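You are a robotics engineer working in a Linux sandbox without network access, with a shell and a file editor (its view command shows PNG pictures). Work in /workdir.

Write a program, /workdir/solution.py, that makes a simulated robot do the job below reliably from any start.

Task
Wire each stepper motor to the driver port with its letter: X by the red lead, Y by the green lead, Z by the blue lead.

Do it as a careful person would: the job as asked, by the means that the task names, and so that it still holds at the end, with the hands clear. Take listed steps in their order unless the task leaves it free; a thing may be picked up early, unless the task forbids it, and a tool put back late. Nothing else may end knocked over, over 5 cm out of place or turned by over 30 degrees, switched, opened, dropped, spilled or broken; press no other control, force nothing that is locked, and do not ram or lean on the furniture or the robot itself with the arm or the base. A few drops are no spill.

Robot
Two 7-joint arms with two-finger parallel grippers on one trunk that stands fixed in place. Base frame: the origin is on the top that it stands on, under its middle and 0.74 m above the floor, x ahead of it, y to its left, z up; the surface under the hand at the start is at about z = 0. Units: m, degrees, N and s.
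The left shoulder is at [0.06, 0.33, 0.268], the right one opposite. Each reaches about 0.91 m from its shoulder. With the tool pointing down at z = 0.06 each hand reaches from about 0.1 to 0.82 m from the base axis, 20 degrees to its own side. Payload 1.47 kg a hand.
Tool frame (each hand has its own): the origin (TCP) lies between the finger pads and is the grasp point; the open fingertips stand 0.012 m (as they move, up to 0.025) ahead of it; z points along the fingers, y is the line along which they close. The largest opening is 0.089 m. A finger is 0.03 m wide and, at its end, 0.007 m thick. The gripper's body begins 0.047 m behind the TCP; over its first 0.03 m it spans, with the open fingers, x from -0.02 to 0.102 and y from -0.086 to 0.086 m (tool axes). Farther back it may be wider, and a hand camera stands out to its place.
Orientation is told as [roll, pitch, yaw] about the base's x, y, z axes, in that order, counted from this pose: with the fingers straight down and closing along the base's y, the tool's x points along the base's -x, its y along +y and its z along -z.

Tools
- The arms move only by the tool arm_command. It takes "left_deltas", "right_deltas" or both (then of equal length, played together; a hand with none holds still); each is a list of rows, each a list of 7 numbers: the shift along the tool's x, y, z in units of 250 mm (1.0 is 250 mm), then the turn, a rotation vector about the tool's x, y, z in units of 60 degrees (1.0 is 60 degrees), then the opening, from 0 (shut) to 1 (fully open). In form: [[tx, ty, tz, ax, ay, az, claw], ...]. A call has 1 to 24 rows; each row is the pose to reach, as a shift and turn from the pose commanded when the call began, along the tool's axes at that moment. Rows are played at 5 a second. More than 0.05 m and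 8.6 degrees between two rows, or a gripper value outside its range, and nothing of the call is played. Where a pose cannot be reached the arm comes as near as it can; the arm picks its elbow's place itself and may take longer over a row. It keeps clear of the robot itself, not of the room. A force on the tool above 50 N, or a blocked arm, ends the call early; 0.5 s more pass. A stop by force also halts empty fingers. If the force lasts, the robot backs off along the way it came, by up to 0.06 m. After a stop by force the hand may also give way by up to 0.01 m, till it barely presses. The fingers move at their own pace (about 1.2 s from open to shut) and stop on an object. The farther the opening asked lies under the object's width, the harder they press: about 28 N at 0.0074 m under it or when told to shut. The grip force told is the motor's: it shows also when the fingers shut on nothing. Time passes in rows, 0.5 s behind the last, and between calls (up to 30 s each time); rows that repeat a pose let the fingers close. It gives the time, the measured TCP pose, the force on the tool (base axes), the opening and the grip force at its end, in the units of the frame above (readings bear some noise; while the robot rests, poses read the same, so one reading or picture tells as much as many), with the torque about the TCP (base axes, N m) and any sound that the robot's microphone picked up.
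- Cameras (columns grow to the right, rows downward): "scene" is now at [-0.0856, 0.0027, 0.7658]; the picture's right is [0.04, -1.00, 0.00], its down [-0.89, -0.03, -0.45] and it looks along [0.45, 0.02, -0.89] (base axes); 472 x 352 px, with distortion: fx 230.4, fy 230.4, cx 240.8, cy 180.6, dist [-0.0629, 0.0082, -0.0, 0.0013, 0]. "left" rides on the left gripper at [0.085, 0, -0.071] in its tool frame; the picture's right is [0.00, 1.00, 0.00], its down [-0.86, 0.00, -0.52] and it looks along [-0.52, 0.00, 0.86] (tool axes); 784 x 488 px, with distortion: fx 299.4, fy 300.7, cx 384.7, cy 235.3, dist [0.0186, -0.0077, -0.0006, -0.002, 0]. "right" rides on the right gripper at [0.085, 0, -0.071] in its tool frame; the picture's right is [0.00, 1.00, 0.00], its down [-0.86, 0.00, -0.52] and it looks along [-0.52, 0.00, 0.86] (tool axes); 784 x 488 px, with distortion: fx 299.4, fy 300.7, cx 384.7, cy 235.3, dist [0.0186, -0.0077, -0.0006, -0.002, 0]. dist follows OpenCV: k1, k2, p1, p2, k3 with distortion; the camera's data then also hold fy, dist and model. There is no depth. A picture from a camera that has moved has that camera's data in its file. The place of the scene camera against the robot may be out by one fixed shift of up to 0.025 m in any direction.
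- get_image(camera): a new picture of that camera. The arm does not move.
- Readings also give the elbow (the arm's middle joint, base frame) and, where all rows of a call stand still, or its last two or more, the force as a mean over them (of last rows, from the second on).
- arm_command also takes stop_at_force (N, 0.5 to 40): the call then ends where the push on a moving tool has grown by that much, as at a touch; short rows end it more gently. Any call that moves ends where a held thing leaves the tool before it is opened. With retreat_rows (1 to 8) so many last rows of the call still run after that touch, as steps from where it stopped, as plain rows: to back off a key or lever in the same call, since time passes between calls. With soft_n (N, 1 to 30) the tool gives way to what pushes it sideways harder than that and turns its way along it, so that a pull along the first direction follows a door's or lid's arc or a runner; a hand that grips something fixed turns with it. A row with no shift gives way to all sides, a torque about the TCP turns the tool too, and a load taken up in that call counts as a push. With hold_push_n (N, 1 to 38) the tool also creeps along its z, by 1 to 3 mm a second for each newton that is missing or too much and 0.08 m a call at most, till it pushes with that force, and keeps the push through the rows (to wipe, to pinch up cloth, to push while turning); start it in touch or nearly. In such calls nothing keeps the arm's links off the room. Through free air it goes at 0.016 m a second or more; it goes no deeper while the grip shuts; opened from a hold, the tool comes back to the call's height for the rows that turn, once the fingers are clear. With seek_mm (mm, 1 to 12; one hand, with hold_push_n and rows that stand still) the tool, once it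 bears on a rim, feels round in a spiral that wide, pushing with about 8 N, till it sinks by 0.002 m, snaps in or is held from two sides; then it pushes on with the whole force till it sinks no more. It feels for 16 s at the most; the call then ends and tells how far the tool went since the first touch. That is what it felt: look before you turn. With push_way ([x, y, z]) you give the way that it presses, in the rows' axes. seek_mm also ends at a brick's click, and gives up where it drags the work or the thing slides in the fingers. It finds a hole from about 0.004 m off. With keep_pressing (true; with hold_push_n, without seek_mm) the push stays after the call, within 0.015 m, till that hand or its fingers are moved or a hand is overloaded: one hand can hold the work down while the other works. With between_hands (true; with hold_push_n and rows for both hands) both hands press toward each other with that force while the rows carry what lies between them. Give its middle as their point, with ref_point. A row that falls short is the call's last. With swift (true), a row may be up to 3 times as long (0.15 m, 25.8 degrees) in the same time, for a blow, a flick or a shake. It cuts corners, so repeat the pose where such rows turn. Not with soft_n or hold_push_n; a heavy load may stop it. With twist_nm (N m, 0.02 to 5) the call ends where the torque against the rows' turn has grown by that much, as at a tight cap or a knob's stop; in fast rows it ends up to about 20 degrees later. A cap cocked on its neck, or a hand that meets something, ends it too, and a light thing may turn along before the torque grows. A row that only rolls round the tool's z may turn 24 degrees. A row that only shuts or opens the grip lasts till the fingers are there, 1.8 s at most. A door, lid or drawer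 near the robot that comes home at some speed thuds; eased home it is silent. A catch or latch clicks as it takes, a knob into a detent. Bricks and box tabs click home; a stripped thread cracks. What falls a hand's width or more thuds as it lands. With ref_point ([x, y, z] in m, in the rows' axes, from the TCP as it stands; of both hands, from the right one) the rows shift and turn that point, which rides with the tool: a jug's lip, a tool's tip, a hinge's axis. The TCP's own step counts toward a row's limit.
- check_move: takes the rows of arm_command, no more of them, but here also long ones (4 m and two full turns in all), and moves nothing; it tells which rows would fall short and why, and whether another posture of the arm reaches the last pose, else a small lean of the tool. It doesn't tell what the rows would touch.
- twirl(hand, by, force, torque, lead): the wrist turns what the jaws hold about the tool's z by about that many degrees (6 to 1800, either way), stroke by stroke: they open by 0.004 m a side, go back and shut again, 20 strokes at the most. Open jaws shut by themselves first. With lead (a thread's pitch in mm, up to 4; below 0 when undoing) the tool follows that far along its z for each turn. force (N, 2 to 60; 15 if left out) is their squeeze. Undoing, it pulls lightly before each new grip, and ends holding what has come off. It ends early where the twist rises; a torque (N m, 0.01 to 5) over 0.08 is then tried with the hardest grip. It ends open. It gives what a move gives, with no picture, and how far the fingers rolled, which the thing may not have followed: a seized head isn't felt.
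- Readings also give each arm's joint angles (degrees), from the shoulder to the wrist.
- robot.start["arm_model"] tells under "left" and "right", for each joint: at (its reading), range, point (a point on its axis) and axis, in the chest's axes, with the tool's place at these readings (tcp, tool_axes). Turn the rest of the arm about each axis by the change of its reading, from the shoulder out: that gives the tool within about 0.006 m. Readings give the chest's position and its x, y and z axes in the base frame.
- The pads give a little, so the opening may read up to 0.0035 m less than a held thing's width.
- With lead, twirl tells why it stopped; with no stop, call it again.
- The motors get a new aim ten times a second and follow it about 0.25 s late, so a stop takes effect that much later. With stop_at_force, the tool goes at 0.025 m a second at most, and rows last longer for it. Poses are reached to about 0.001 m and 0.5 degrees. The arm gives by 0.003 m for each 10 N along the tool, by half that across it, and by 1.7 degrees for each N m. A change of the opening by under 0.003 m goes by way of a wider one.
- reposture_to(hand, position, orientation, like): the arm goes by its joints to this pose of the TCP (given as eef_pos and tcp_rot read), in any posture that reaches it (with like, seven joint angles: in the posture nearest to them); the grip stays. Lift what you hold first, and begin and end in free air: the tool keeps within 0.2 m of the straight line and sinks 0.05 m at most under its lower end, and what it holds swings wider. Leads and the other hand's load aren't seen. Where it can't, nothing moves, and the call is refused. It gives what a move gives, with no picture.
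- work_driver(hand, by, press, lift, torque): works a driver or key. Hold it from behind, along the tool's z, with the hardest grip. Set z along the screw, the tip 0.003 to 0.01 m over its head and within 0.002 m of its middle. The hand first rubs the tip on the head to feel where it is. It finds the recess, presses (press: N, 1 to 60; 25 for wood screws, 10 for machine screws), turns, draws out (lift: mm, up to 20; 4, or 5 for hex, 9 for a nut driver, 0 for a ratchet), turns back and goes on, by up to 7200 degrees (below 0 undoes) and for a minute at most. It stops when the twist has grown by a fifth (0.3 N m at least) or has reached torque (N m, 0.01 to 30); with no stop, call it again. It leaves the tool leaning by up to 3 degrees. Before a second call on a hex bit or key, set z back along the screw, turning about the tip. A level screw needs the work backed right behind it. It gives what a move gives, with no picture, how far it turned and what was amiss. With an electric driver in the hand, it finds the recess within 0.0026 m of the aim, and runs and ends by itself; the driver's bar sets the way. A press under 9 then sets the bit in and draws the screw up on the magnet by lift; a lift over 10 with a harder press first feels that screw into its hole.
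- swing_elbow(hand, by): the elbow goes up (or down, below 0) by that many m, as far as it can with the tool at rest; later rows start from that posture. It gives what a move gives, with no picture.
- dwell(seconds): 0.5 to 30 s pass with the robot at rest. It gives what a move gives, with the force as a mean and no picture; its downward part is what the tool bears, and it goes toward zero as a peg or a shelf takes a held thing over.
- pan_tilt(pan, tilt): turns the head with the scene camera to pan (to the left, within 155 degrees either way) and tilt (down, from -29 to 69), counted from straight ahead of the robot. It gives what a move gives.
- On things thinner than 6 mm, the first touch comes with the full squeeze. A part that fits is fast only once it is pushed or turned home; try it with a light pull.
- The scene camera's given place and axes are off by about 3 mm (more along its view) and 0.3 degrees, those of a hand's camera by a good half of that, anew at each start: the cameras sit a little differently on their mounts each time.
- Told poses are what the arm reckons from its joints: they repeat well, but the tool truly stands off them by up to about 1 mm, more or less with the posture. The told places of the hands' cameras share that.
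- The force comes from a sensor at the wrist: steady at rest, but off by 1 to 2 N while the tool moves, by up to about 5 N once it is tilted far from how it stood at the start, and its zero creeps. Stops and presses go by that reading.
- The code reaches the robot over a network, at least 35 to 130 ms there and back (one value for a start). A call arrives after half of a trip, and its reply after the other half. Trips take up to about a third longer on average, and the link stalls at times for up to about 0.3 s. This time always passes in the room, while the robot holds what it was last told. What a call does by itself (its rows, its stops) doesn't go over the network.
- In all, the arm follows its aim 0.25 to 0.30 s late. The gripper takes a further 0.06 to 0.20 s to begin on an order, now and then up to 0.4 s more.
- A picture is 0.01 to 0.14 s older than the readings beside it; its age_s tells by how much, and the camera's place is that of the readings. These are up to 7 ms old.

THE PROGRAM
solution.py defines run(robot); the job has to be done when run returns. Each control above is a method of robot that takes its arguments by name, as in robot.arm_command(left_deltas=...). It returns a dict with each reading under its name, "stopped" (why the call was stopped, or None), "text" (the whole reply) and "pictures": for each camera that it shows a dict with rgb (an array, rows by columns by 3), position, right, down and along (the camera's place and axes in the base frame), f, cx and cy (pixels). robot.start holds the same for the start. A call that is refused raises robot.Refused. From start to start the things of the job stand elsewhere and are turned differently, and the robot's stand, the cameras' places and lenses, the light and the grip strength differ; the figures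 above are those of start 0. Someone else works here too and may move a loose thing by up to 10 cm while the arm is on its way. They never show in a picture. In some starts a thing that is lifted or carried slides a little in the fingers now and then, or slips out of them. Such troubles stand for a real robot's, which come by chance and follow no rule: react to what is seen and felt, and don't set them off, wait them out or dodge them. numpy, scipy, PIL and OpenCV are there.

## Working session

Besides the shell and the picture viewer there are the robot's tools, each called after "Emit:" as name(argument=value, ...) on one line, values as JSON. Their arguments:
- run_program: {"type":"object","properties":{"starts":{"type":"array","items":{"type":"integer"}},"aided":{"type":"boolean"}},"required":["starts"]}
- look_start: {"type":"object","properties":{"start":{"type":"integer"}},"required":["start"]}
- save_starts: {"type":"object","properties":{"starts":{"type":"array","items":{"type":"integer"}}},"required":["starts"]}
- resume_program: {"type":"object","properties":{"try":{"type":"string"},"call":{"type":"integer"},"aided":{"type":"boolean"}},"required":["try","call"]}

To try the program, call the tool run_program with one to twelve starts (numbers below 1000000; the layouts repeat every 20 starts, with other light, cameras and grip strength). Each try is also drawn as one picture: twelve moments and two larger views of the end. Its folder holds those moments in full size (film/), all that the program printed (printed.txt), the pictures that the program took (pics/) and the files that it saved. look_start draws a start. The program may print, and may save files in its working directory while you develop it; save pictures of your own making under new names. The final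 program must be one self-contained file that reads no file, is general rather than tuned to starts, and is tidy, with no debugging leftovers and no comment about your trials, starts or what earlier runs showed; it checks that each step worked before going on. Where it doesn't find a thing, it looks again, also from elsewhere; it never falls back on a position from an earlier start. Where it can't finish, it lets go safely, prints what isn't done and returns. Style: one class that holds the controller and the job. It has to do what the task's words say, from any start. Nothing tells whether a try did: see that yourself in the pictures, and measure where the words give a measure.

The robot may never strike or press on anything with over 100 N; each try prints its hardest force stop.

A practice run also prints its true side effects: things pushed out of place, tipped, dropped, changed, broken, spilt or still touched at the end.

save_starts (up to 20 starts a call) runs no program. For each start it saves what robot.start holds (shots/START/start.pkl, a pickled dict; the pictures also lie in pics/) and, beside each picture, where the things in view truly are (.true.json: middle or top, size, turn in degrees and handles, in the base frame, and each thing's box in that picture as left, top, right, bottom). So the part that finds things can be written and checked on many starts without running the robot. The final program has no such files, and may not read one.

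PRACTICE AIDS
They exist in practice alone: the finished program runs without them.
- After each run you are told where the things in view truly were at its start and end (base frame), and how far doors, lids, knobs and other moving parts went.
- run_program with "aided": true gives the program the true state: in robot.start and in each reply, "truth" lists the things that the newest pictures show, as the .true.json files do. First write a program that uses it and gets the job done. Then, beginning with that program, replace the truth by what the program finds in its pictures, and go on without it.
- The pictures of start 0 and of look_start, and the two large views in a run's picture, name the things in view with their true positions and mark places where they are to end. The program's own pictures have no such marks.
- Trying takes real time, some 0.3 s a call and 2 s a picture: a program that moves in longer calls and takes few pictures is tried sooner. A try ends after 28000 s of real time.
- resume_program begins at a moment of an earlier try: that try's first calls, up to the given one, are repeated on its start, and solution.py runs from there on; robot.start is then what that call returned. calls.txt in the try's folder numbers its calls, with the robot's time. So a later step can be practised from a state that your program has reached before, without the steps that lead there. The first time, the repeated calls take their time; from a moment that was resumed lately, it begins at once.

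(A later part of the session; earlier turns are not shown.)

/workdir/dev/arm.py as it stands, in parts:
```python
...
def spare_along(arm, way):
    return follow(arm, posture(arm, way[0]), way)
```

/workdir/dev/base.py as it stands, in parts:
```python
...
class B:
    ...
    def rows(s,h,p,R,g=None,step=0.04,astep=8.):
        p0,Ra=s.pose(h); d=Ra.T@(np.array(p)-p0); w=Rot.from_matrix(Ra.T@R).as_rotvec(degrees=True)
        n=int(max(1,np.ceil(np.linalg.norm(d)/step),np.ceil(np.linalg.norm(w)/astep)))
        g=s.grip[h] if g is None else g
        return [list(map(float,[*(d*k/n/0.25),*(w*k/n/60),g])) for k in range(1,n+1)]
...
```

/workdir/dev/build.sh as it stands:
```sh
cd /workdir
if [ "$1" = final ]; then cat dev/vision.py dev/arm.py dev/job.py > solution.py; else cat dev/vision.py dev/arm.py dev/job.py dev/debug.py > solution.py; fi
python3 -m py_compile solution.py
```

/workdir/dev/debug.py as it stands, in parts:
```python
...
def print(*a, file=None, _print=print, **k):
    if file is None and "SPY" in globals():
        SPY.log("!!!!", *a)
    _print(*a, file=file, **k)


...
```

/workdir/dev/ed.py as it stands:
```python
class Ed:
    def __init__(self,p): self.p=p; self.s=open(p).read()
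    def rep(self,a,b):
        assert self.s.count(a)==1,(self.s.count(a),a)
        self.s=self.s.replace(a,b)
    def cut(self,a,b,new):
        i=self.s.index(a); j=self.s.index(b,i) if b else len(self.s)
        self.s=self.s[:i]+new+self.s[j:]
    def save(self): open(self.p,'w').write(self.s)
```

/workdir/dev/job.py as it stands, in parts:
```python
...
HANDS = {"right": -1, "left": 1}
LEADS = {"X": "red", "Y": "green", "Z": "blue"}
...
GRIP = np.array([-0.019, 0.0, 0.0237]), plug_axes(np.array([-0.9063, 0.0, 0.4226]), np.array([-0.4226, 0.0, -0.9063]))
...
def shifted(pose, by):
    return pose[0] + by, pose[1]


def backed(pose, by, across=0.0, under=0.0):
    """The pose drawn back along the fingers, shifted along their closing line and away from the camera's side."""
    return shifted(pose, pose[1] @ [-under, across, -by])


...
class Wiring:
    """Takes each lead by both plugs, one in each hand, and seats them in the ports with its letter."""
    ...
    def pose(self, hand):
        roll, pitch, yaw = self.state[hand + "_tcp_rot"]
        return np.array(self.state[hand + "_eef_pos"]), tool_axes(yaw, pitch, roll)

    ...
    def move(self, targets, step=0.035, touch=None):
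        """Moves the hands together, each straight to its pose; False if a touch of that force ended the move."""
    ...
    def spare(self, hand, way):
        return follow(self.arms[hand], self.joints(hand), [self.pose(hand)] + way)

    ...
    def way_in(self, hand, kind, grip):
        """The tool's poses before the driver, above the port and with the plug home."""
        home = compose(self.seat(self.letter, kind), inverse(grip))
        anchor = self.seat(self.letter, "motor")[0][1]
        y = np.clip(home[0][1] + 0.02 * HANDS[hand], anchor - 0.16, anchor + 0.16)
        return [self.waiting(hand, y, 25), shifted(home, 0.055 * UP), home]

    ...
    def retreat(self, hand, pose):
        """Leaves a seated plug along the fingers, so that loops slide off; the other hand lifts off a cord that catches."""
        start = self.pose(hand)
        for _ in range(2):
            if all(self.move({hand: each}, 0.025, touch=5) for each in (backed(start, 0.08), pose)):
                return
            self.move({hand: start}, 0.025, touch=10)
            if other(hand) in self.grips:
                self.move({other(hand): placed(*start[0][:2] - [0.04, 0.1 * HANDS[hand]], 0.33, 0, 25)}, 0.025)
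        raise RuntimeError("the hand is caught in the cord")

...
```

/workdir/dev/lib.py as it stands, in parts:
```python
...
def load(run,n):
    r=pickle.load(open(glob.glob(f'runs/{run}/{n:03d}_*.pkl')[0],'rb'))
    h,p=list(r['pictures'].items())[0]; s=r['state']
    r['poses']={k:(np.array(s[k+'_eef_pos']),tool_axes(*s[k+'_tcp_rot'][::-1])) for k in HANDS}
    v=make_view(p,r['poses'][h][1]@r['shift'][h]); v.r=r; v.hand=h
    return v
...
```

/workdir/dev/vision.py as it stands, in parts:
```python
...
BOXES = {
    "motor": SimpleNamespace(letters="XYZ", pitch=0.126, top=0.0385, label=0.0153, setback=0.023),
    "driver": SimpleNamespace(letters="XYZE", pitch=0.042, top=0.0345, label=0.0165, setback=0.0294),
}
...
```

```bash
cd /workdir && cat dev/vision.py; cat dev/debug.py
```

```text
"""Wires each stepper motor to the driver port with its letter: X by the red lead, Y by the green, Z by the blue.

One hand picks a plug off the desk and lets the lead hang; the hands then take both plugs in the air, in a grip that
leaves the metal tips free, and press them into the ports beside the labels. Ports and plugs are found with the hands'
cameras. Lengths are in m and angles in degrees; a pose is a pair of a place and a matrix whose columns are its axes.
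"""
import contextlib
import itertools
import math
from types import SimpleNamespace

import cv2
import numpy as np
from scipy.ndimage import map_coordinates
from scipy.optimize import least_squares
from scipy.spatial.transform import Rotation

# Geometry and cameras

UP = np.array([0.0, 0.0, 1.0])
DOWNWARD = np.diag([-1.0, 1.0, -1.0])


def unit(v):
    return v / np.linalg.norm(v, axis=-1, keepdims=True)


def turn(vector):
    return cv2.Rodrigues(np.asarray(vector, float))[0]


def tool_axes(yaw, pitch=0.0, roll=0.0):
    return Rotation.from_euler("xyz", [roll, pitch, yaw], degrees=True).as_matrix() @ DOWNWARD


def make_view(picture, shift=0.0):
    u, _, vt = np.linalg.svd(np.array([picture["right"], picture["down"], picture["along"]]).T)
    lens = np.array([[picture["f"], 0, picture["cx"]], [0, picture.get("fy", picture["f"]), picture["cy"]], [0, 0, 1]])
    rgb = np.asarray(picture["rgb"], np.float32)
    return SimpleNamespace(rgb=rgb, grey=rgb.mean(axis=2), at=np.array(picture["position"]) + shift, axes=u @ vt,
                           lens=lens, dist=np.array(picture.get("dist", [0.0] * 5), float), masks={})


def project(view, points):
    local = (np.asarray(points, float) - view.at) @ view.axes
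    depth = np.maximum(local[..., 2], 1e-3)
    x, y = np.clip(local[..., 0] / depth, -1.8, 1.8), np.clip(local[..., 1] / depth, -1.3, 1.3)
    k1, k2, p1, p2, k3 = view.dist
    r2 = x * x + y * y
    gain = 1 + r2 * (k1 + r2 * (k2 + r2 * k3))
    u = x * gain + 2 * p1 * x * y + p2 * (r2 + 2 * x * x)
    v = y * gain + p1 * (r2 + 2 * y * y) + 2 * p2 * x * y
    return np.stack([view.lens[0, 0] * u + view.lens[0, 2], view.lens[1, 1] * v + view.lens[1, 2]], axis=-1)


def sample(image, pixels, outside=0.0):
    return map_coordinates(image, [pixels[..., 1], pixels[..., 0]], order=1, cval=outside)


# Labels

STROKES = {
    "X": [[(-5.3, -2.2), (5.3, 2.2)], [(-5.3, 2.2), (5.3, -2.2)]],
    "Y": [[(-5.3, -2.2), (1.0, 0.0), (-5.3, 2.2)], [(1.0, 0.0), (5.3, 0.0)]],
    "Z": [[(-5.3, -1.8), (-5.3, 1.9), (5.3, -1.9), (5.3, 1.9)]],
    "E": [[(-5.3, 1.8), (-5.3, -1.6), (5.3, -1.6), (5.3, 1.8)], [(0.0, -1.6), (0.0, 1.2)]],
}
# For each row of ports: its letters, their spacing, the height and size of a label, and how far behind it the port lies.
BOXES = {
    "motor": SimpleNamespace(letters="XYZ", pitch=0.126, top=0.0385, label=0.0153, setback=0.023),
    "driver": SimpleNamespace(letters="XYZE", pitch=0.042, top=0.0345, label=0.0165, setback=0.0294),
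}


def level(yaw):
    """The level unit vectors ahead and to the left for a yaw in degrees."""
    c, s = np.cos(np.radians(yaw)), np.sin(np.radians(yaw))
    return np.array([c, s, 0.0]), np.array([-s, c, 0.0])


def top_view(view, centre, yaw, half, cell):
    """The picture redrawn on the level plane through centre, and the place of each of its cells."""
    ahead, left = level(yaw)
    rows, columns = (np.arange(-round(h / cell), round(h / cell) + 1) * cell for h in half)
    places = centre + rows[:, None, None] * ahead + columns[None, :, None] * left
    pixels = project(view, places).astype(np.float32)
    return cv2.remap(view.rgb, pixels[..., 0], pixels[..., 1], cv2.INTER_LINEAR), places


def label_pattern(letter, size, cell, yaw=0.0):
    """A light square with a dark letter on a dark ground, as a top view shows it."""
    fine, count = 8, 2 * round(0.0105 / cell) + 1
    canvas = np.zeros((count * fine, count * fine), np.uint8)
    spin = turn([0, 0, np.radians(yaw)])[:2, :2]

    def pixels(points):
        return np.int32(np.round((np.array(points) @ spin.T * size / 16.5 / cell * fine + (count * fine - 1) / 2)[:, ::-1]))

    cv2.fillPoly(canvas, [pixels([(-8.25, -8.25), (-8.25, 8.25), (8.25, 8.25), (8.25, -8.25)])], 255)
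    cv2.polylines(canvas, [pixels(s) for s in STROKES[letter]], False, 0, round(0.13 * size / cell * fine))
    small = cv2.resize(canvas.astype(np.float32), (count, count), interpolation=cv2.INTER_AREA)
    return cv2.GaussianBlur(small, (0, 0), 0.0005 / cell)


def likeness(image, pattern):
    return np.pad(cv2.matchTemplate(image, pattern, cv2.TM_CCOEFF_NORMED), [(size // 2,) * 2 for size in pattern.shape])


def find_label(view, box, place, yaw, reach=0.005):
    """The label within reach of place: its middle, how well it matches, and how like each letter it is."""
    cell = 0.0005
    image, places = top_view(view, place, yaw, (reach + 0.011,) * 2, cell)
    red = np.ascontiguousarray(image[..., 0])
    patterns = {letter: label_pattern(letter, box.label, cell) for letter in box.letters}
    score = np.max([likeness(red, pattern) for pattern in patterns.values()], axis=0)
    i, j = np.unravel_index(np.argmax(score), score.shape)
    if score[i, j] <= 0:
        return SimpleNamespace(place=place, score=0.0, letters=dict.fromkeys(box.letters, 0.0))
    shift = [(c - a) / (2 * (2 * b - a - c) + 1e-9) for a, b, c in (score[i - 1:i + 2, j], score[i, j - 1:j + 2])]
    letters = {letter: float(likeness(red, pattern[8:-8, 11:-11])[i - 1:i + 2, j - 1:j + 2].max())
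               for letter, pattern in patterns.items()}
    return SimpleNamespace(place=places[i, j] + cell * np.dot(shift, level(yaw)), score=float(score[i, j]), letters=letters)


def find_row(view, box):
    """The row of labels on the rig or on the driver: its yaw and the place of each letter, or None."""
    cell, count = 0.001, len(box.letters)
    image, places = top_view(view, np.array([0.27, 0.06, box.top]), 0.0, (0.21, 0.33), cell)
    red = image[..., 0] + np.random.default_rng(0).normal(0, 1, image.shape[:2]).astype(np.float32)
    slots = (np.arange(count) - (count - 1) / 2) * box.pitch
    best = (0.0,)
    for coarse in range(-27, 28, 9):
        score = np.max([likeness(red, label_pattern(c, box.label, cell, coarse)) for c in box.letters], axis=0)
        score = cv2.dilate(np.maximum(score, 0) ** 2, np.ones((3, 3)))
        for yaw in np.arange(coarse - 4.0, coarse + 5.0):
            steps = np.round(slots[:, None] * level(yaw)[1][:2] / cell).astype(int)
            total = sum(np.roll(score, -step, axis=(0, 1)) for step in steps)
            if total.max() > best[0]:
                best = (total.max(), yaw, places[np.unravel_index(np.argmax(total), total.shape)])
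    if len(best) == 1:
        return None
    _, yaw, middle = best
    labels = [find_label(view, box, middle + slot * level(yaw)[1], yaw) for slot in slots]
    scores = np.array([label.score for label in labels])
    readings = sorted((sum(label.letters[c] for label, c in zip(labels, order)), order)
                      for order in itertools.permutations(box.letters))
    if np.sum(scores > 0.72) < count - 1 or readings[-1][0] - readings[-2][0] < 0.04:
        return None
    along, middle = np.polyfit(slots, [label.place for label in labels], 1, w=np.maximum(scores - 0.65, 1e-3))
    if abs(np.linalg.norm(along) - 1) > 0.03:
        return None
    return SimpleNamespace(yaw=np.degrees(np.arctan2(-along[0], along[1])), middle=middle, score=scores.mean(),
                           labels={c: middle + slot * along for c, slot in zip(readings[-1][1], slots)})


# Checking a hand's camera against its fingers

def finger_outline(gap):
    """Points on the outline of the open fingers in the tool frame, and beside each a point just outside."""
    edges = [((0.015, 0.0032, 0.011), (0.015, 0.006, 0.011), (0, 0, 1)),
             ((0.011, 0.0, 0.0109), (-0.009, 0.0, 0.0109), (0, -1, 1)),
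             ((-0.0144, 0.0, 0.008), (-0.0144, 0.0, -0.008), (-1, -1, 0)),
             ((0.015, 0.0077, 0.0105), (0.015, 0.0077, 0.001), (1, 1, 0))]
    ends = np.array([[a, b] for a, b, _ in edges]) + [0, gap / 2, 0]
    outward = np.array([o for *_, o in edges], float)
    return np.concatenate([ends, ends * [1, -1, 1]]), np.concatenate([outward, outward * [1, -1, 1]])


def camera_shift(picture, place, axes, gap):
    """How far the hand's camera truly sits off its told place, in tool axes, judged by the open fingers."""
    view = make_view(picture)
    image = cv2.GaussianBlur(view.grey, (0, 0), 0.6)
    ends, outward = finger_outline(gap)
    points = np.linspace(ends[:, 0], ends[:, 1], 8, axis=1)

    def pixels(local, shift):
        return project(view, place + (local - shift) @ axes.T)

    tangent = unit(pixels(ends[:, 1], 0) - pixels(ends[:, 0], 0))
    normal = tangent[:, ::-1] * [1, -1]
    normal *= np.sign(np.sum(normal * (pixels(ends[:, 0] + 1e-3 * outward, 0) - pixels(ends[:, 0], 0)), axis=1))[:, None]
    shift = np.zeros(3)
    for reach in (14.0, 5.0, 2.5):
        steps = np.arange(-reach - 1, reach + 1.01, 0.1)
        start = pixels(points, shift)
        profile = sample(image, start[:, :, None] + steps[:, None] * normal[:, None, None]).mean(axis=1)
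        rise = profile[:, 20:] - profile[:, :-20]
        if reach > 3:
            rise /= profile[:, :-20] + 20
        offset = steps[10:-10][np.argmax(rise, axis=1)]

        def misfit(trial):
            return np.einsum("epi,ei->e", pixels(points, trial) - start, normal) / 8 - offset

        fit = least_squares(misfit, shift, loss="soft_l1", f_scale=0.5, x_scale=1e-3)
        shift = fit.x
    return shift, fit.fun


# Plugs and cords

def block(back, front, wide, high):
    return np.array(list(itertools.product((back, front), (-wide / 2, wide / 2), (-high / 2, high / 2))))


def sleeve(*rings):
    around = np.linspace(0, 2 * np.pi, 8, endpoint=False)
    return np.array([[at, radius * np.cos(a), radius * np.sin(a)] for at, radius in rings for a in around])


# A plug's frame lies in the front face of its body: x toward the metal tip, y across its wide side.
BODY = block(-0.023, 0.0, 0.0146, 0.0126)
TIP = block(0.0, 0.0135, 0.012, 0.008)
RELIEF = sleeve((-0.023, 0.0056), (-0.034, 0.0031))
CORD = sleeve((-0.034, 0.0025), (-0.046, 0.0025))


def plug_axes(way, facing):
    """The axes of a plug that points along way and turns its broad face toward facing."""
    across = unit(np.cross(facing, way))
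    return np.column_stack([way, across, np.cross(way, across)])


def colour_mask(view, colour):
    """For each pixel, from 0 to 1, how surely it shows the lead of that colour."""
    if colour not in view.masks:
        red, green, blue = cv2.GaussianBlur(view.rgb, (0, 0), 0.6).transpose(2, 0, 1)
        excess = {"red": 0.45 * np.minimum(red - 2 * green + blue, red - blue),
                  "green": green - np.maximum(red, blue),
                  "blue": blue - green - 0.5 * np.abs(green - red)}[colour]
        view.masks[colour] = np.clip((excess / (red + green + blue + 12) - 0.025) / 0.035, 0, 1)
    return view.masks[colour]


def outline_distance(corners, pixels):
    """The signed distance of pixels from the convex outline of the corners, below 0 inside."""
    hull = corners[cv2.convexHull(corners.astype(np.float32), returnPoints=False)[:, 0]]
    normals = unit(np.roll(hull, -1, axis=0) - hull + 1e-9)[:, ::-1] * [1, -1]
    return np.max(normals @ pixels.T - np.sum(normals * hull, axis=1)[:, None], axis=0)


def plug_distance(view, place, axes, pixels):
    """The signed distance of pixels from the coloured part of a plug at that pose."""
    body, relief, cord, tip = (outline_distance(project(view, place + part @ axes.T), pixels)
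                               for part in (BODY, RELIEF, CORD, TIP))
    if (view.at - place) @ axes[:, 0] > 0:
        body = np.maximum(body, -tip)
    return np.min([body, relief, cord], axis=0)


def fit_plug(views, colour, place, axes, margin=7):
    """Shifts and turns a plug till its outline matches the colour in all views."""
    windows = []
    for view in views:
        corners = project(view, place + np.vstack([BODY, RELIEF[:8]]) @ axes.T)
        region = np.zeros(view.grey.shape, np.uint8)
        cv2.fillConvexPoly(region, cv2.convexHull(np.int32(corners)), 1)
        rows, columns = np.nonzero(cv2.dilate(region, np.ones((2 * margin + 1,) * 2, np.uint8)))
        windows.append((view, np.column_stack([columns, rows]).astype(float), colour_mask(view, colour)[rows, columns]))
    middle = place - 0.0115 * axes[:, 0]

    def pose(change):
        turned = axes @ turn(change[3:6] / 10)
        return middle + change[:3] / 1000 + 0.0115 * turned[:, 0], turned

    def misfit(change, blur):
        swell, offsets = change[6], change[7:].reshape(-1, 2)
        return np.concatenate([np.clip(0.5 - (plug_distance(view, *pose(change), pixels + offset) - swell) / blur, 0, 1) - seen
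                               for (view, pixels, seen), offset in zip(windows, offsets)]
                              + [0.01 * change[:6], [3 * swell], 1.5 * offsets.ravel()])

    change = np.full(7 + 2 * len(views), 0.1)
    for blur in (4.0, 2.0):
        fit = least_squares(misfit, change, args=(blur,), method="lm", max_nfev=12 * len(change), ftol=1e-3)
        change = fit.x
    place, axes = pose(change)
    return SimpleNamespace(place=place, axes=axes, misfit=2 * fit.cost / (1 + sum(seen.sum() for *_, seen in windows)))


def held_plug_shift(view, colour, place, axes):
    """How far a held plug's back face shows beyond its expected place, toward the fingertips; None if it doesn't show."""
    steps = np.arange(-0.02, 0.016, 0.0001)
    lines = [[(-0.023, side, -0.0056 - step) for step in steps] for side in (-0.0055, 0.0055)]
    seen = sample(colour_mask(view, colour), project(view, place + np.array(lines) @ axes.T)).min(axis=0) > 0.35
    edge = np.convolve(seen, np.repeat([-1 / 60, 0, 1 / 60], [60, 1, 60]), "same")
    return steps[np.argmax(edge)] if edge.max() > 0.7 else None


def thick_spots(views, colour, low, high):
    """Places between the corners low and high at which the lead is as thick as a plug in all views."""
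    depths = [cv2.distanceTransform(np.uint8(colour_mask(v, colour) > 0.5), cv2.DIST_L2, 5) for v in views]
    first = views[0]
    rows, columns = np.nonzero((depths[0] >= 2.5) & (depths[0] >= cv2.dilate(depths[0], np.ones((3, 3))) - 0.5))
    if not len(rows):
        return []
    pixels = np.column_stack([columns, rows]).astype(float)[::1 + len(rows) // 1500]
    flat = cv2.undistortPoints(pixels[:, None], first.lens, first.dist)[:, 0]
    rays = np.column_stack([flat, np.ones(len(flat))]) @ first.axes.T
    points = (first.at + rays[:, None] * np.arange(0.08, 0.6, 0.002)[:, None]).reshape(-1, 3)
    points = points[np.all((points > low) & (points < high), axis=1)]
    radii = np.array([sample(d, project(v, points)) * ((points - v.at) @ v.axes[:, 2]) / v.lens[0, 0]
                      for v, d in zip(views, depths)])
    radius = np.where(radii.max(axis=0) < 0.014, radii.min(axis=0), 0)
    spots = []
    while len(spots) < 5 and radius.max(initial=0) > 0.0046:
        near = np.linalg.norm(points - points[np.argmax(radius)], axis=1) < 0.022
        spots.append(points[near & (radius > 0.85 * radius.max())].mean(axis=0))
        radius[near] = 0
    return spots


def find_plugs(views, colour, low, high, limit=0.12):
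    """The poses of the plugs of that colour between the corners low and high, the best match first."""
    ways = unit(np.random.default_rng(0).normal(size=(1500, 3)))
    steps = np.array([-22, -18, -10, -7, 7, 10, 14, 18, 22, 26, 30]) / 1000
    plugs = []
    for spot in thick_spots(views, colour, low, high):
        points = spot - ways[:, None] * steps[:, None]
        seen = np.mean([sample(colour_mask(v, colour), project(v, points)) for v in views], axis=0)
        score = seen @ np.where(steps < -0.015, -1.0, 1.0)
        guesses = []
        for _ in range(3):
            near = ways @ ways[np.argmax(score)] > 0.6
            way = unit(ways[near & (score > score.max() - 0.15)].mean(axis=0))
            guesses.append(fit_plug(views, colour, spot + 0.0115 * way, plug_axes(way, UP + [0.01, 0, 0])))
            score[near] = -9
            if guesses[-1].misfit < 0.05:
                break
        rough = min(guesses, key=lambda plug: plug.misfit)
        fits = [fit_plug(views, colour, rough.place, rough.axes @ turn([roll, 0, 0]), 4) for roll in np.radians([0, 45, 90, 135])]
        plugs.append(min(fits, key=lambda plug: plug.misfit))
    plugs.sort(key=lambda plug: plug.misfit)
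    return [(plug.place, plug.axes) for i, plug in enumerate(plugs)
            if plug.misfit < limit and all(np.linalg.norm(plug.place - better.place) > 0.026 for better in plugs[:i])]


def free_cord(views, colour, others, low, high):
    """Places at which the cord of that colour lies alone on the desk, each with the way that it runs."""
    def seen(shade, points):
        return np.array([sample(cv2.dilate(colour_mask(v, shade), np.ones((3, 3))), project(v, points)) > 0.5 for v in views])

    points = np.array(list(itertools.product(np.arange(low[0], high[0], 0.003), np.arange(low[1], high[1], 0.003), [0.003])))
    points = points[seen(colour, points).all(axis=0)]
    frames = np.array([level(yaw) for yaw in range(0, 180, 10)])
    along = np.array([(step, 0.0) for step in np.linspace(-0.015, 0.015, 7)]) @ frames
    beside = np.array(list(itertools.product(np.linspace(-0.018, 0.018, 9), (-0.024, -0.02, -0.016, 0.016, 0.02, 0.024)))) @ frames
    straight = seen(colour, points[:, None, None] + along).mean(axis=(0, 3))
    crowded = np.max([seen(shade, points[:, None, None] + beside).all(axis=0).mean(axis=2) for shade in others], axis=0)
    score = straight - 5 * crowded
    return [(point, frames[np.argmax(row), 0]) for point, row in zip(points, score) if row.max() > 0.85]


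DEV_PATIENCE, DEV_SEATS = 14, 9
import pickle, traceback, sys, time
np.set_printoptions(precision=1, suppress=True, linewidth=250)


class Spy:
    def __init__(self, robot):
        self._r = robot; self.start = robot.start; self.Refused = robot.Refused
        self.f = open("log.txt", "w"); self.n = 0; self.calls = 0; self.job = None; self.steps = {}; self.t0 = time.process_time()

    def log(self, *a):
        print(*a, file=self.f, flush=True)

    def where(self):
        names = [f.name for f in traceback.extract_stack() if hasattr(Wiring, f.name) and f.name not in ("run", "command", "move", "look", "__init__", "wire", "step", "take", "look_round")]
        return ">".join(names)

    def __getattr__(self, name):
        def call(**k):
            self.calls += 1
            try:
                r = getattr(self._r, name)(**k)
            except Exception as e:
                self.log(self.calls, self.where(), name, "REFUSED", e); raise
            head = f"{self.calls} {self.where()}"
            if name == "check_move":
                if "every row" not in r["text"]:
                    self.log(head, "CHECK", r["text"][:260])
            elif name == "get_image":
                self.n += 1; j = self.job
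                keep = dict(r, state={a: b for a, b in j.state.items() if a not in ("pictures", "arm_model")}, shift=j.camera_shifts, grips=dict(j.grips), rows={a: vars(b) for a, b in j.rows.items()})
                pickle.dump(keep, open(f"{self.n:03d}_{self.where().split('>')[0]}_{k['camera'][0]}.pkl", "wb"))
                self.log(head, "PIC", self.n, k["camera"])
                if "catch" in self.where() and r.get("truth"):
                    self.log("     true", [(t["centre"], t["yaw"], t["tilt"]) for t in r["truth"] if t["name"] == LEADS[j.letter] + " plug" and t["centre"][2] < 0.3])
                for h in j.grips:
                    p, R = compose(j.pose(h), j.grips[h]); c = p - 0.0047 * R[:, 0]
                    T = [t for t in r.get("truth") or [] if t["name"].endswith("plug") and np.linalg.norm(t["centre"] - c) < 0.03]
                    for t in T:
                        self.log("     held", h, "true-believed(tool mm)", (t["centre"] - c) @ j.pose(h)[1] * 1000, "tilt", t["tilt"], "believed", round(np.degrees(np.arccos(abs(R[2, 0]))), 1))
            else:
                hands = [h for h in HANDS if h + "_deltas" in k or k.get("hand") == h]
                out = [f"{h[0]} {np.array(r[h + '_eef_pos']) * 1000} {np.int32(np.round(r[h + '_tcp_rot']))} F{np.array(r[h + '_ft_force'])} g{r[h + '_finger_gap'] * 1000:.1f} j{np.int32(r[h + '_joint angles'])} s{elbow_swivel(self.job.arms[h], arm_frames(self.job.arms[h], np.array(r[h + '_joint angles']))[2])[0]:.0f}" for h in hands]
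                opts = {a: b for a, b in k.items() if a in ("stop_at_force", "hold_push_n", "seek_mm", "soft_n")}
                self.log(head, "" if name == "arm_command" else name, " | ".join(out), opts or "", (r.get("stopped") or "")[:90], ("HEARD " + str(r["heard"])) if r.get("heard") else "", f"t{r['t']}")
            return r
        return call


def watch(name, show):
    inner = globals()[name]

    def outer(*a, **k):
        r = inner(*a, **k)
        if sys._getframe(1).f_code.co_name not in ("find_plugs", "find_row"):
            SPY.log("    ", name, show(r, *a))
        return r
    globals()[name] = outer


def plug_text(p):
    return f"{p.place * 1000} a{p.axes[:, 0] * 100} w{p.axes[:, 1] * 100} m{p.misfit:.3f}"


FITS = []
_fit_plug = fit_plug


def fit_plug(*a):
    FITS.append(_fit_plug(*a)); return FITS[-1]


def found_text(r, *a):
    t = " | ".join(plug_text(next(f for f in FITS if f.place is p[0])) for p in r) or f"none; best {min([f.misfit for f in FITS], default=9):.3f}"
    FITS.clear(); return t


watch("find_plugs", found_text)
watch("held_plug_shift", lambda r, *a: r and round(r * 1000, 1))
watch("find_row", lambda r, *a: r and f"{''.join(r.labels)} {r.middle * 1000} yaw {r.yaw:.1f} s{r.score:.2f}")
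watch("find_label", lambda r, v, b, p, *a: f"{(r.place - p) * 1000} s{r.score:.2f} " + " ".join(f"{c}{s:.2f}" for c, s in r.letters.items()))


def print(*a, file=None, _print=print, **k):
    if file is None and "SPY" in globals():
        SPY.log("!!!!", *a)
    _print(*a, file=file, **k)


_stands = Wiring.shows_empty



def stands(self, views, letter, kind):
    body = self.seat(letter, kind)[0] + np.linspace(0.006, 0.024, 8)[:, None] * UP
    SPY.log("     stands", letter, kind, [round(float(sample(colour_mask(v, LEADS[letter]), project(v, body), -9.0).mean()), 2) for v in views])
    return _stands(self, views, letter, kind)


Wiring.shows_empty = stands


def PATIENCE_DEV():
    globals()["PATIENCE"] = DEV_PATIENCE
    step = Wiring.step

    def limited(self):
        keep = {k: v for k, v in vars(self).items() if k not in ("robot", "troubles")}
        keep["state"] = {a: b for a, b in self.state.items() if a not in ("pictures", "arm_model")}
        SPY.steps[SPY.calls] = pickle.dumps(keep); pickle.dump(SPY.steps, open("steps.dat", "wb"))
        SPY.log("STEP", SPY.calls, self.letter, "grips", *self.grips, "ready", *self.ready, "seated", *self.seated)
        if len(self.seated) >= DEV_SEATS:
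            self.survey(); return False
        return step(self)
    Wiring.step = limited


def run(robot):
    global SPY
    SPY = Spy(robot)
    if "RESUME" in globals():
        SPY.job = job = Wiring.__new__(Wiring)
        vars(job).update(pickle.loads(RESUME[1]), robot=SPY, troubles=(RuntimeError, ValueError, robot.Refused)); SPY.calls = RESUME[0]; job.setbacks = min(job.setbacks, RESUME[2])
    else:
        SPY.job = job = Wiring(SPY)
    try:
        PATIENCE_DEV()
        job.run()
    except Exception:
        SPY.log(traceback.format_exc()); print(traceback.format_exc()[-500:])
    SPY.log("cpu", time.process_time() - SPY.t0)
```

```bash
cd /workdir && cat > dev/t48.py <<'E'
exec(open('dev/lib.py').read())
import collections
variants={
 'old':lambda b,h,s:[shifted(b,[0,0,0.03])],
 'x04':lambda b,h,s:[shifted(b,[0.04,0,0.03])],
 'b08':lambda b,h,s:[backed(h,0.08),shifted(b,[0,0,0.03])],
 'b10':lambda b,h,s:[backed(h,0.10),shifted(b,[0,0,0.03])],
 'b13':lambda b,h,s:[backed(h,0.13),shifted(b,[0,0,0.03])],
}
worst=collections.defaultdict(list)
for d in sorted(glob.glob('runs/030_*')):
    steps=pickle.load(open(d+'/steps.dat','rb'))
    J=Wiring.__new__(Wiring); vars(J).update(pickle.loads(list(steps.values())[1]))
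    for J.letter in LEADS:
        for kind in BOXES:
            for hand in HANDS:
                before,above,home=J.way_in(hand,kind,GRIP)
                for n,f in variants.items():
                    worst[(J.letter,kind,hand,n)].append(spare_along(J.arms[hand],[before,above,home,backed(home,0.05)]+f(before,home,HANDS[hand])))
    print(d, {k:(np.round(r.middle,3),round(r.yaw), ''.join(r.labels)) for k,r in J.rows.items()})
for L in LEADS:
  for kind in BOXES:
    for hand in HANDS:
        print(L,kind,hand,{n:(round(min(worst[L,kind,hand,n])),sum(x<=0 for x in worst[L,kind,hand,n])) for n in variants})
print(home, before, backed(home,0.13))
E
time python3 dev/t48.py
```

```text
runs/030_start200 {'motor': (array([0.2, 0.1, 0. ]), -1, 'YZX'), 'driver': (array([0.3, 0.1, 0. ]), 1, 'XYZE')}
runs/030_start201 {'motor': (array([0.2, 0.1, 0. ]), 0, 'YZX'), 'driver': (array([0.3, 0. , 0. ]), -3, 'XYZE')}
runs/030_start202 {'motor': (array([0.2, 0.1, 0. ]), -3, 'YZX'), 'driver': (array([0.3, 0.1, 0. ]), 3, 'XYZE')}
runs/030_start203 {'motor': (array([0.2, 0.1, 0. ]), -3, 'YZX'), 'driver': (array([0.3, 0.1, 0. ]), 3, 'XYZE')}
runs/030_start204 {'motor': (array([0.2, 0.1, 0. ]), -5, 'YZX'), 'driver': (array([0.3, 0.1, 0. ]), 0, 'XYZE')}
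runs/030_start205 {'motor': (array([0.2, 0.1, 0. ]), 1, 'YZX'), 'driver': (array([0.3, 0.1, 0. ]), -6, 'XYZE')}
runs/030_start206 {'motor': (array([0.2, 0.1, 0. ]), -4, 'YZX'), 'driver': (array([0.3, 0.1, 0. ]), 0, 'XYZE')}
runs/030_start207 {'motor': (array([0.2, 0.1, 0. ]), 0, 'YZX'), 'driver': (array([0.3, 0.1, 0. ]), -5, 'XYZE')}
runs/030_start208 {'motor': (array([0.2, 0.1, 0. ]), -2, 'YZX'), 'driver': (array([0.3, 0.1, 0. ]), 0, 'XYZE')}
runs/030_start209 {'motor': (array([0.2, 0.1, 0. ]), 2, 'YZX'), 'driver': (array([0.3, 0.1, 0. ]), -3, 'XYZE')}
runs/030_start210 {'motor': (array([0.2, 0.1, 0. ]), -1, 'YZX'), 'driver': (array([0.3, 0.1, 0. ]), 5, 'XYZE')}
runs/030_start211 {'motor': (array([0.2, 0.1, 0. ]), 0, 'YZX'), 'driver': (array([0.3, 0.1, 0. ]), 6, 'XYZE')}
X motor right {'old': (19, np.int64(0)), 'x04': (19, np.int64(0)), 'b08': (0, np.int64(1)), 'b10': (0, np.int64(8)), 'b13': (0, 12)}
X motor left {'old': (36, np.int64(0)), 'x04': (36, np.int64(0)), 'b08': (36, np.int64(0)), 'b10': (35, np.int64(0)), 'b13': (35, np.int64(0))}
X driver right {'old': (38, np.int64(0)), 'x04': (38, np.int64(0)), 'b08': (25, np.int64(0)), 'b10': (13, np.int64(0)), 'b13': (0, np.int64(2))}
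X driver left {'old': (42, np.int64(0)), 'x04': (42, np.int64(0)), 'b08': (34, np.int64(0)), 'b10': (25, np.int64(0)), 'b13': (0, np.int64(1))}
Y motor right {'old': (45, np.int64(0)), 'x04': (45, np.int64(0)), 'b08': (45, np.int64(0)), 'b10': (45, np.int64(0)), 'b13': (45, np.int64(0))}
Y motor left {'old': (47, np.int64(0)), 'x04': (47, np.int64(0)), 'b08': (47, np.int64(0)), 'b10': (47, np.int64(0)), 'b13': (47, np.int64(0))}
Y driver right {'old': (28, np.int64(0)), 'x04': (28, np.int64(0)), 'b08': (10, np.int64(0)), 'b10': (0, np.int64(2)), 'b13': (0, np.int64(5))}
Y driver left {'old': (41, np.int64(0)), 'x04': (41, np.int64(0)), 'b08': (40, np.int64(0)), 'b10': (34, np.int64(0)), 'b13': (18, np.int64(0))}
Z motor right {'old': (49, np.int64(0)), 'x04': (49, np.int64(0)), 'b08': (49, np.int64(0)), 'b10': (48, np.int64(0)), 'b13': (39, np.int64(0))}
Z motor left {'old': (43, np.int64(0)), 'x04': (43, np.int64(0)), 'b08': (43, np.int64(0)), 'b10': (42, np.int64(0)), 'b13': (42, np.int64(0))}
Z driver right {'old': (12, np.int64(0)), 'x04': (12, np.int64(0)), 'b08': (0, np.int64(2)), 'b10': (0, np.int64(4)), 'b13': (0, np.int64(10))}
Z driver left {'old': (39, np.int64(0)), 'x04': (39, np.int64(0)), 'b08': (38, np.int64(0)), 'b10': (38, np.int64(0)), 'b13': (27, np.int64(0))}
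(array([0.3, 0.1, 0.1]), array([[-0.4, -0.1, -0.9],
       [-0. ,  1. , -0.1],
       [ 0.9,  0. , -0.4]])) (array([0.4, 0.1, 0.1]), array([[-0.6, -0.4, -0.7],
       [-0.3,  0.9, -0.3],
       [ 0.8,  0. , -0.6]])) (array([0.4, 0.1, 0.1]), array([[-0.4, -0.1, -0.9],
       [-0. ,  1. , -0.1],
       [ 0.9,  0. , -0.4]]))
real	0m4.641s
user	0m4.797s
sys	0m0.048s
```

```bash
cd /workdir && cat > /tmp/e1.py <<'E'
exec(open('dev/ed.py').read())
e=Ed('dev/job.py')
e.rep('''        start = self.pose(hand)
        for _ in range(2):
            if all(self.move({hand: each}, 0.025, touch=5) for each in (backed(start, 0.08), pose)):
''','''        start = self.pose(hand)
        back = next((by for by in (0.08, 0.06, 0.04, 0.02) if self.spare(hand, [backed(start, by), pose]) > 10), 0.0)
        for _ in range(2):
            if all(self.move({hand: each}, 0.025, touch=5) for each in (backed(start, back), pose)):
''')
e.save()
e=Ed('dev/vision.py')
e.rep('''    beside = np.array(list(itertools.product(np.linspace(-0.018, 0.018, 9), (-0.024, -0.02, -0.016, 0.016, 0.02, 0.024)))) @ frames
''','''    sides = -0.024, -0.02, -0.016, 0.016, 0.02, 0.024
    beside = np.array(list(itertools.product(np.linspace(-0.018, 0.018, 9), sides))) @ frames
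''')
e.save()
E
python3 /tmp/e1.py && sh dev/build.sh && awk 'length>130{print FILENAME": "FNR": "length}' dev/vision.py dev/arm.py dev/job.py
```

```text
(no output)
```

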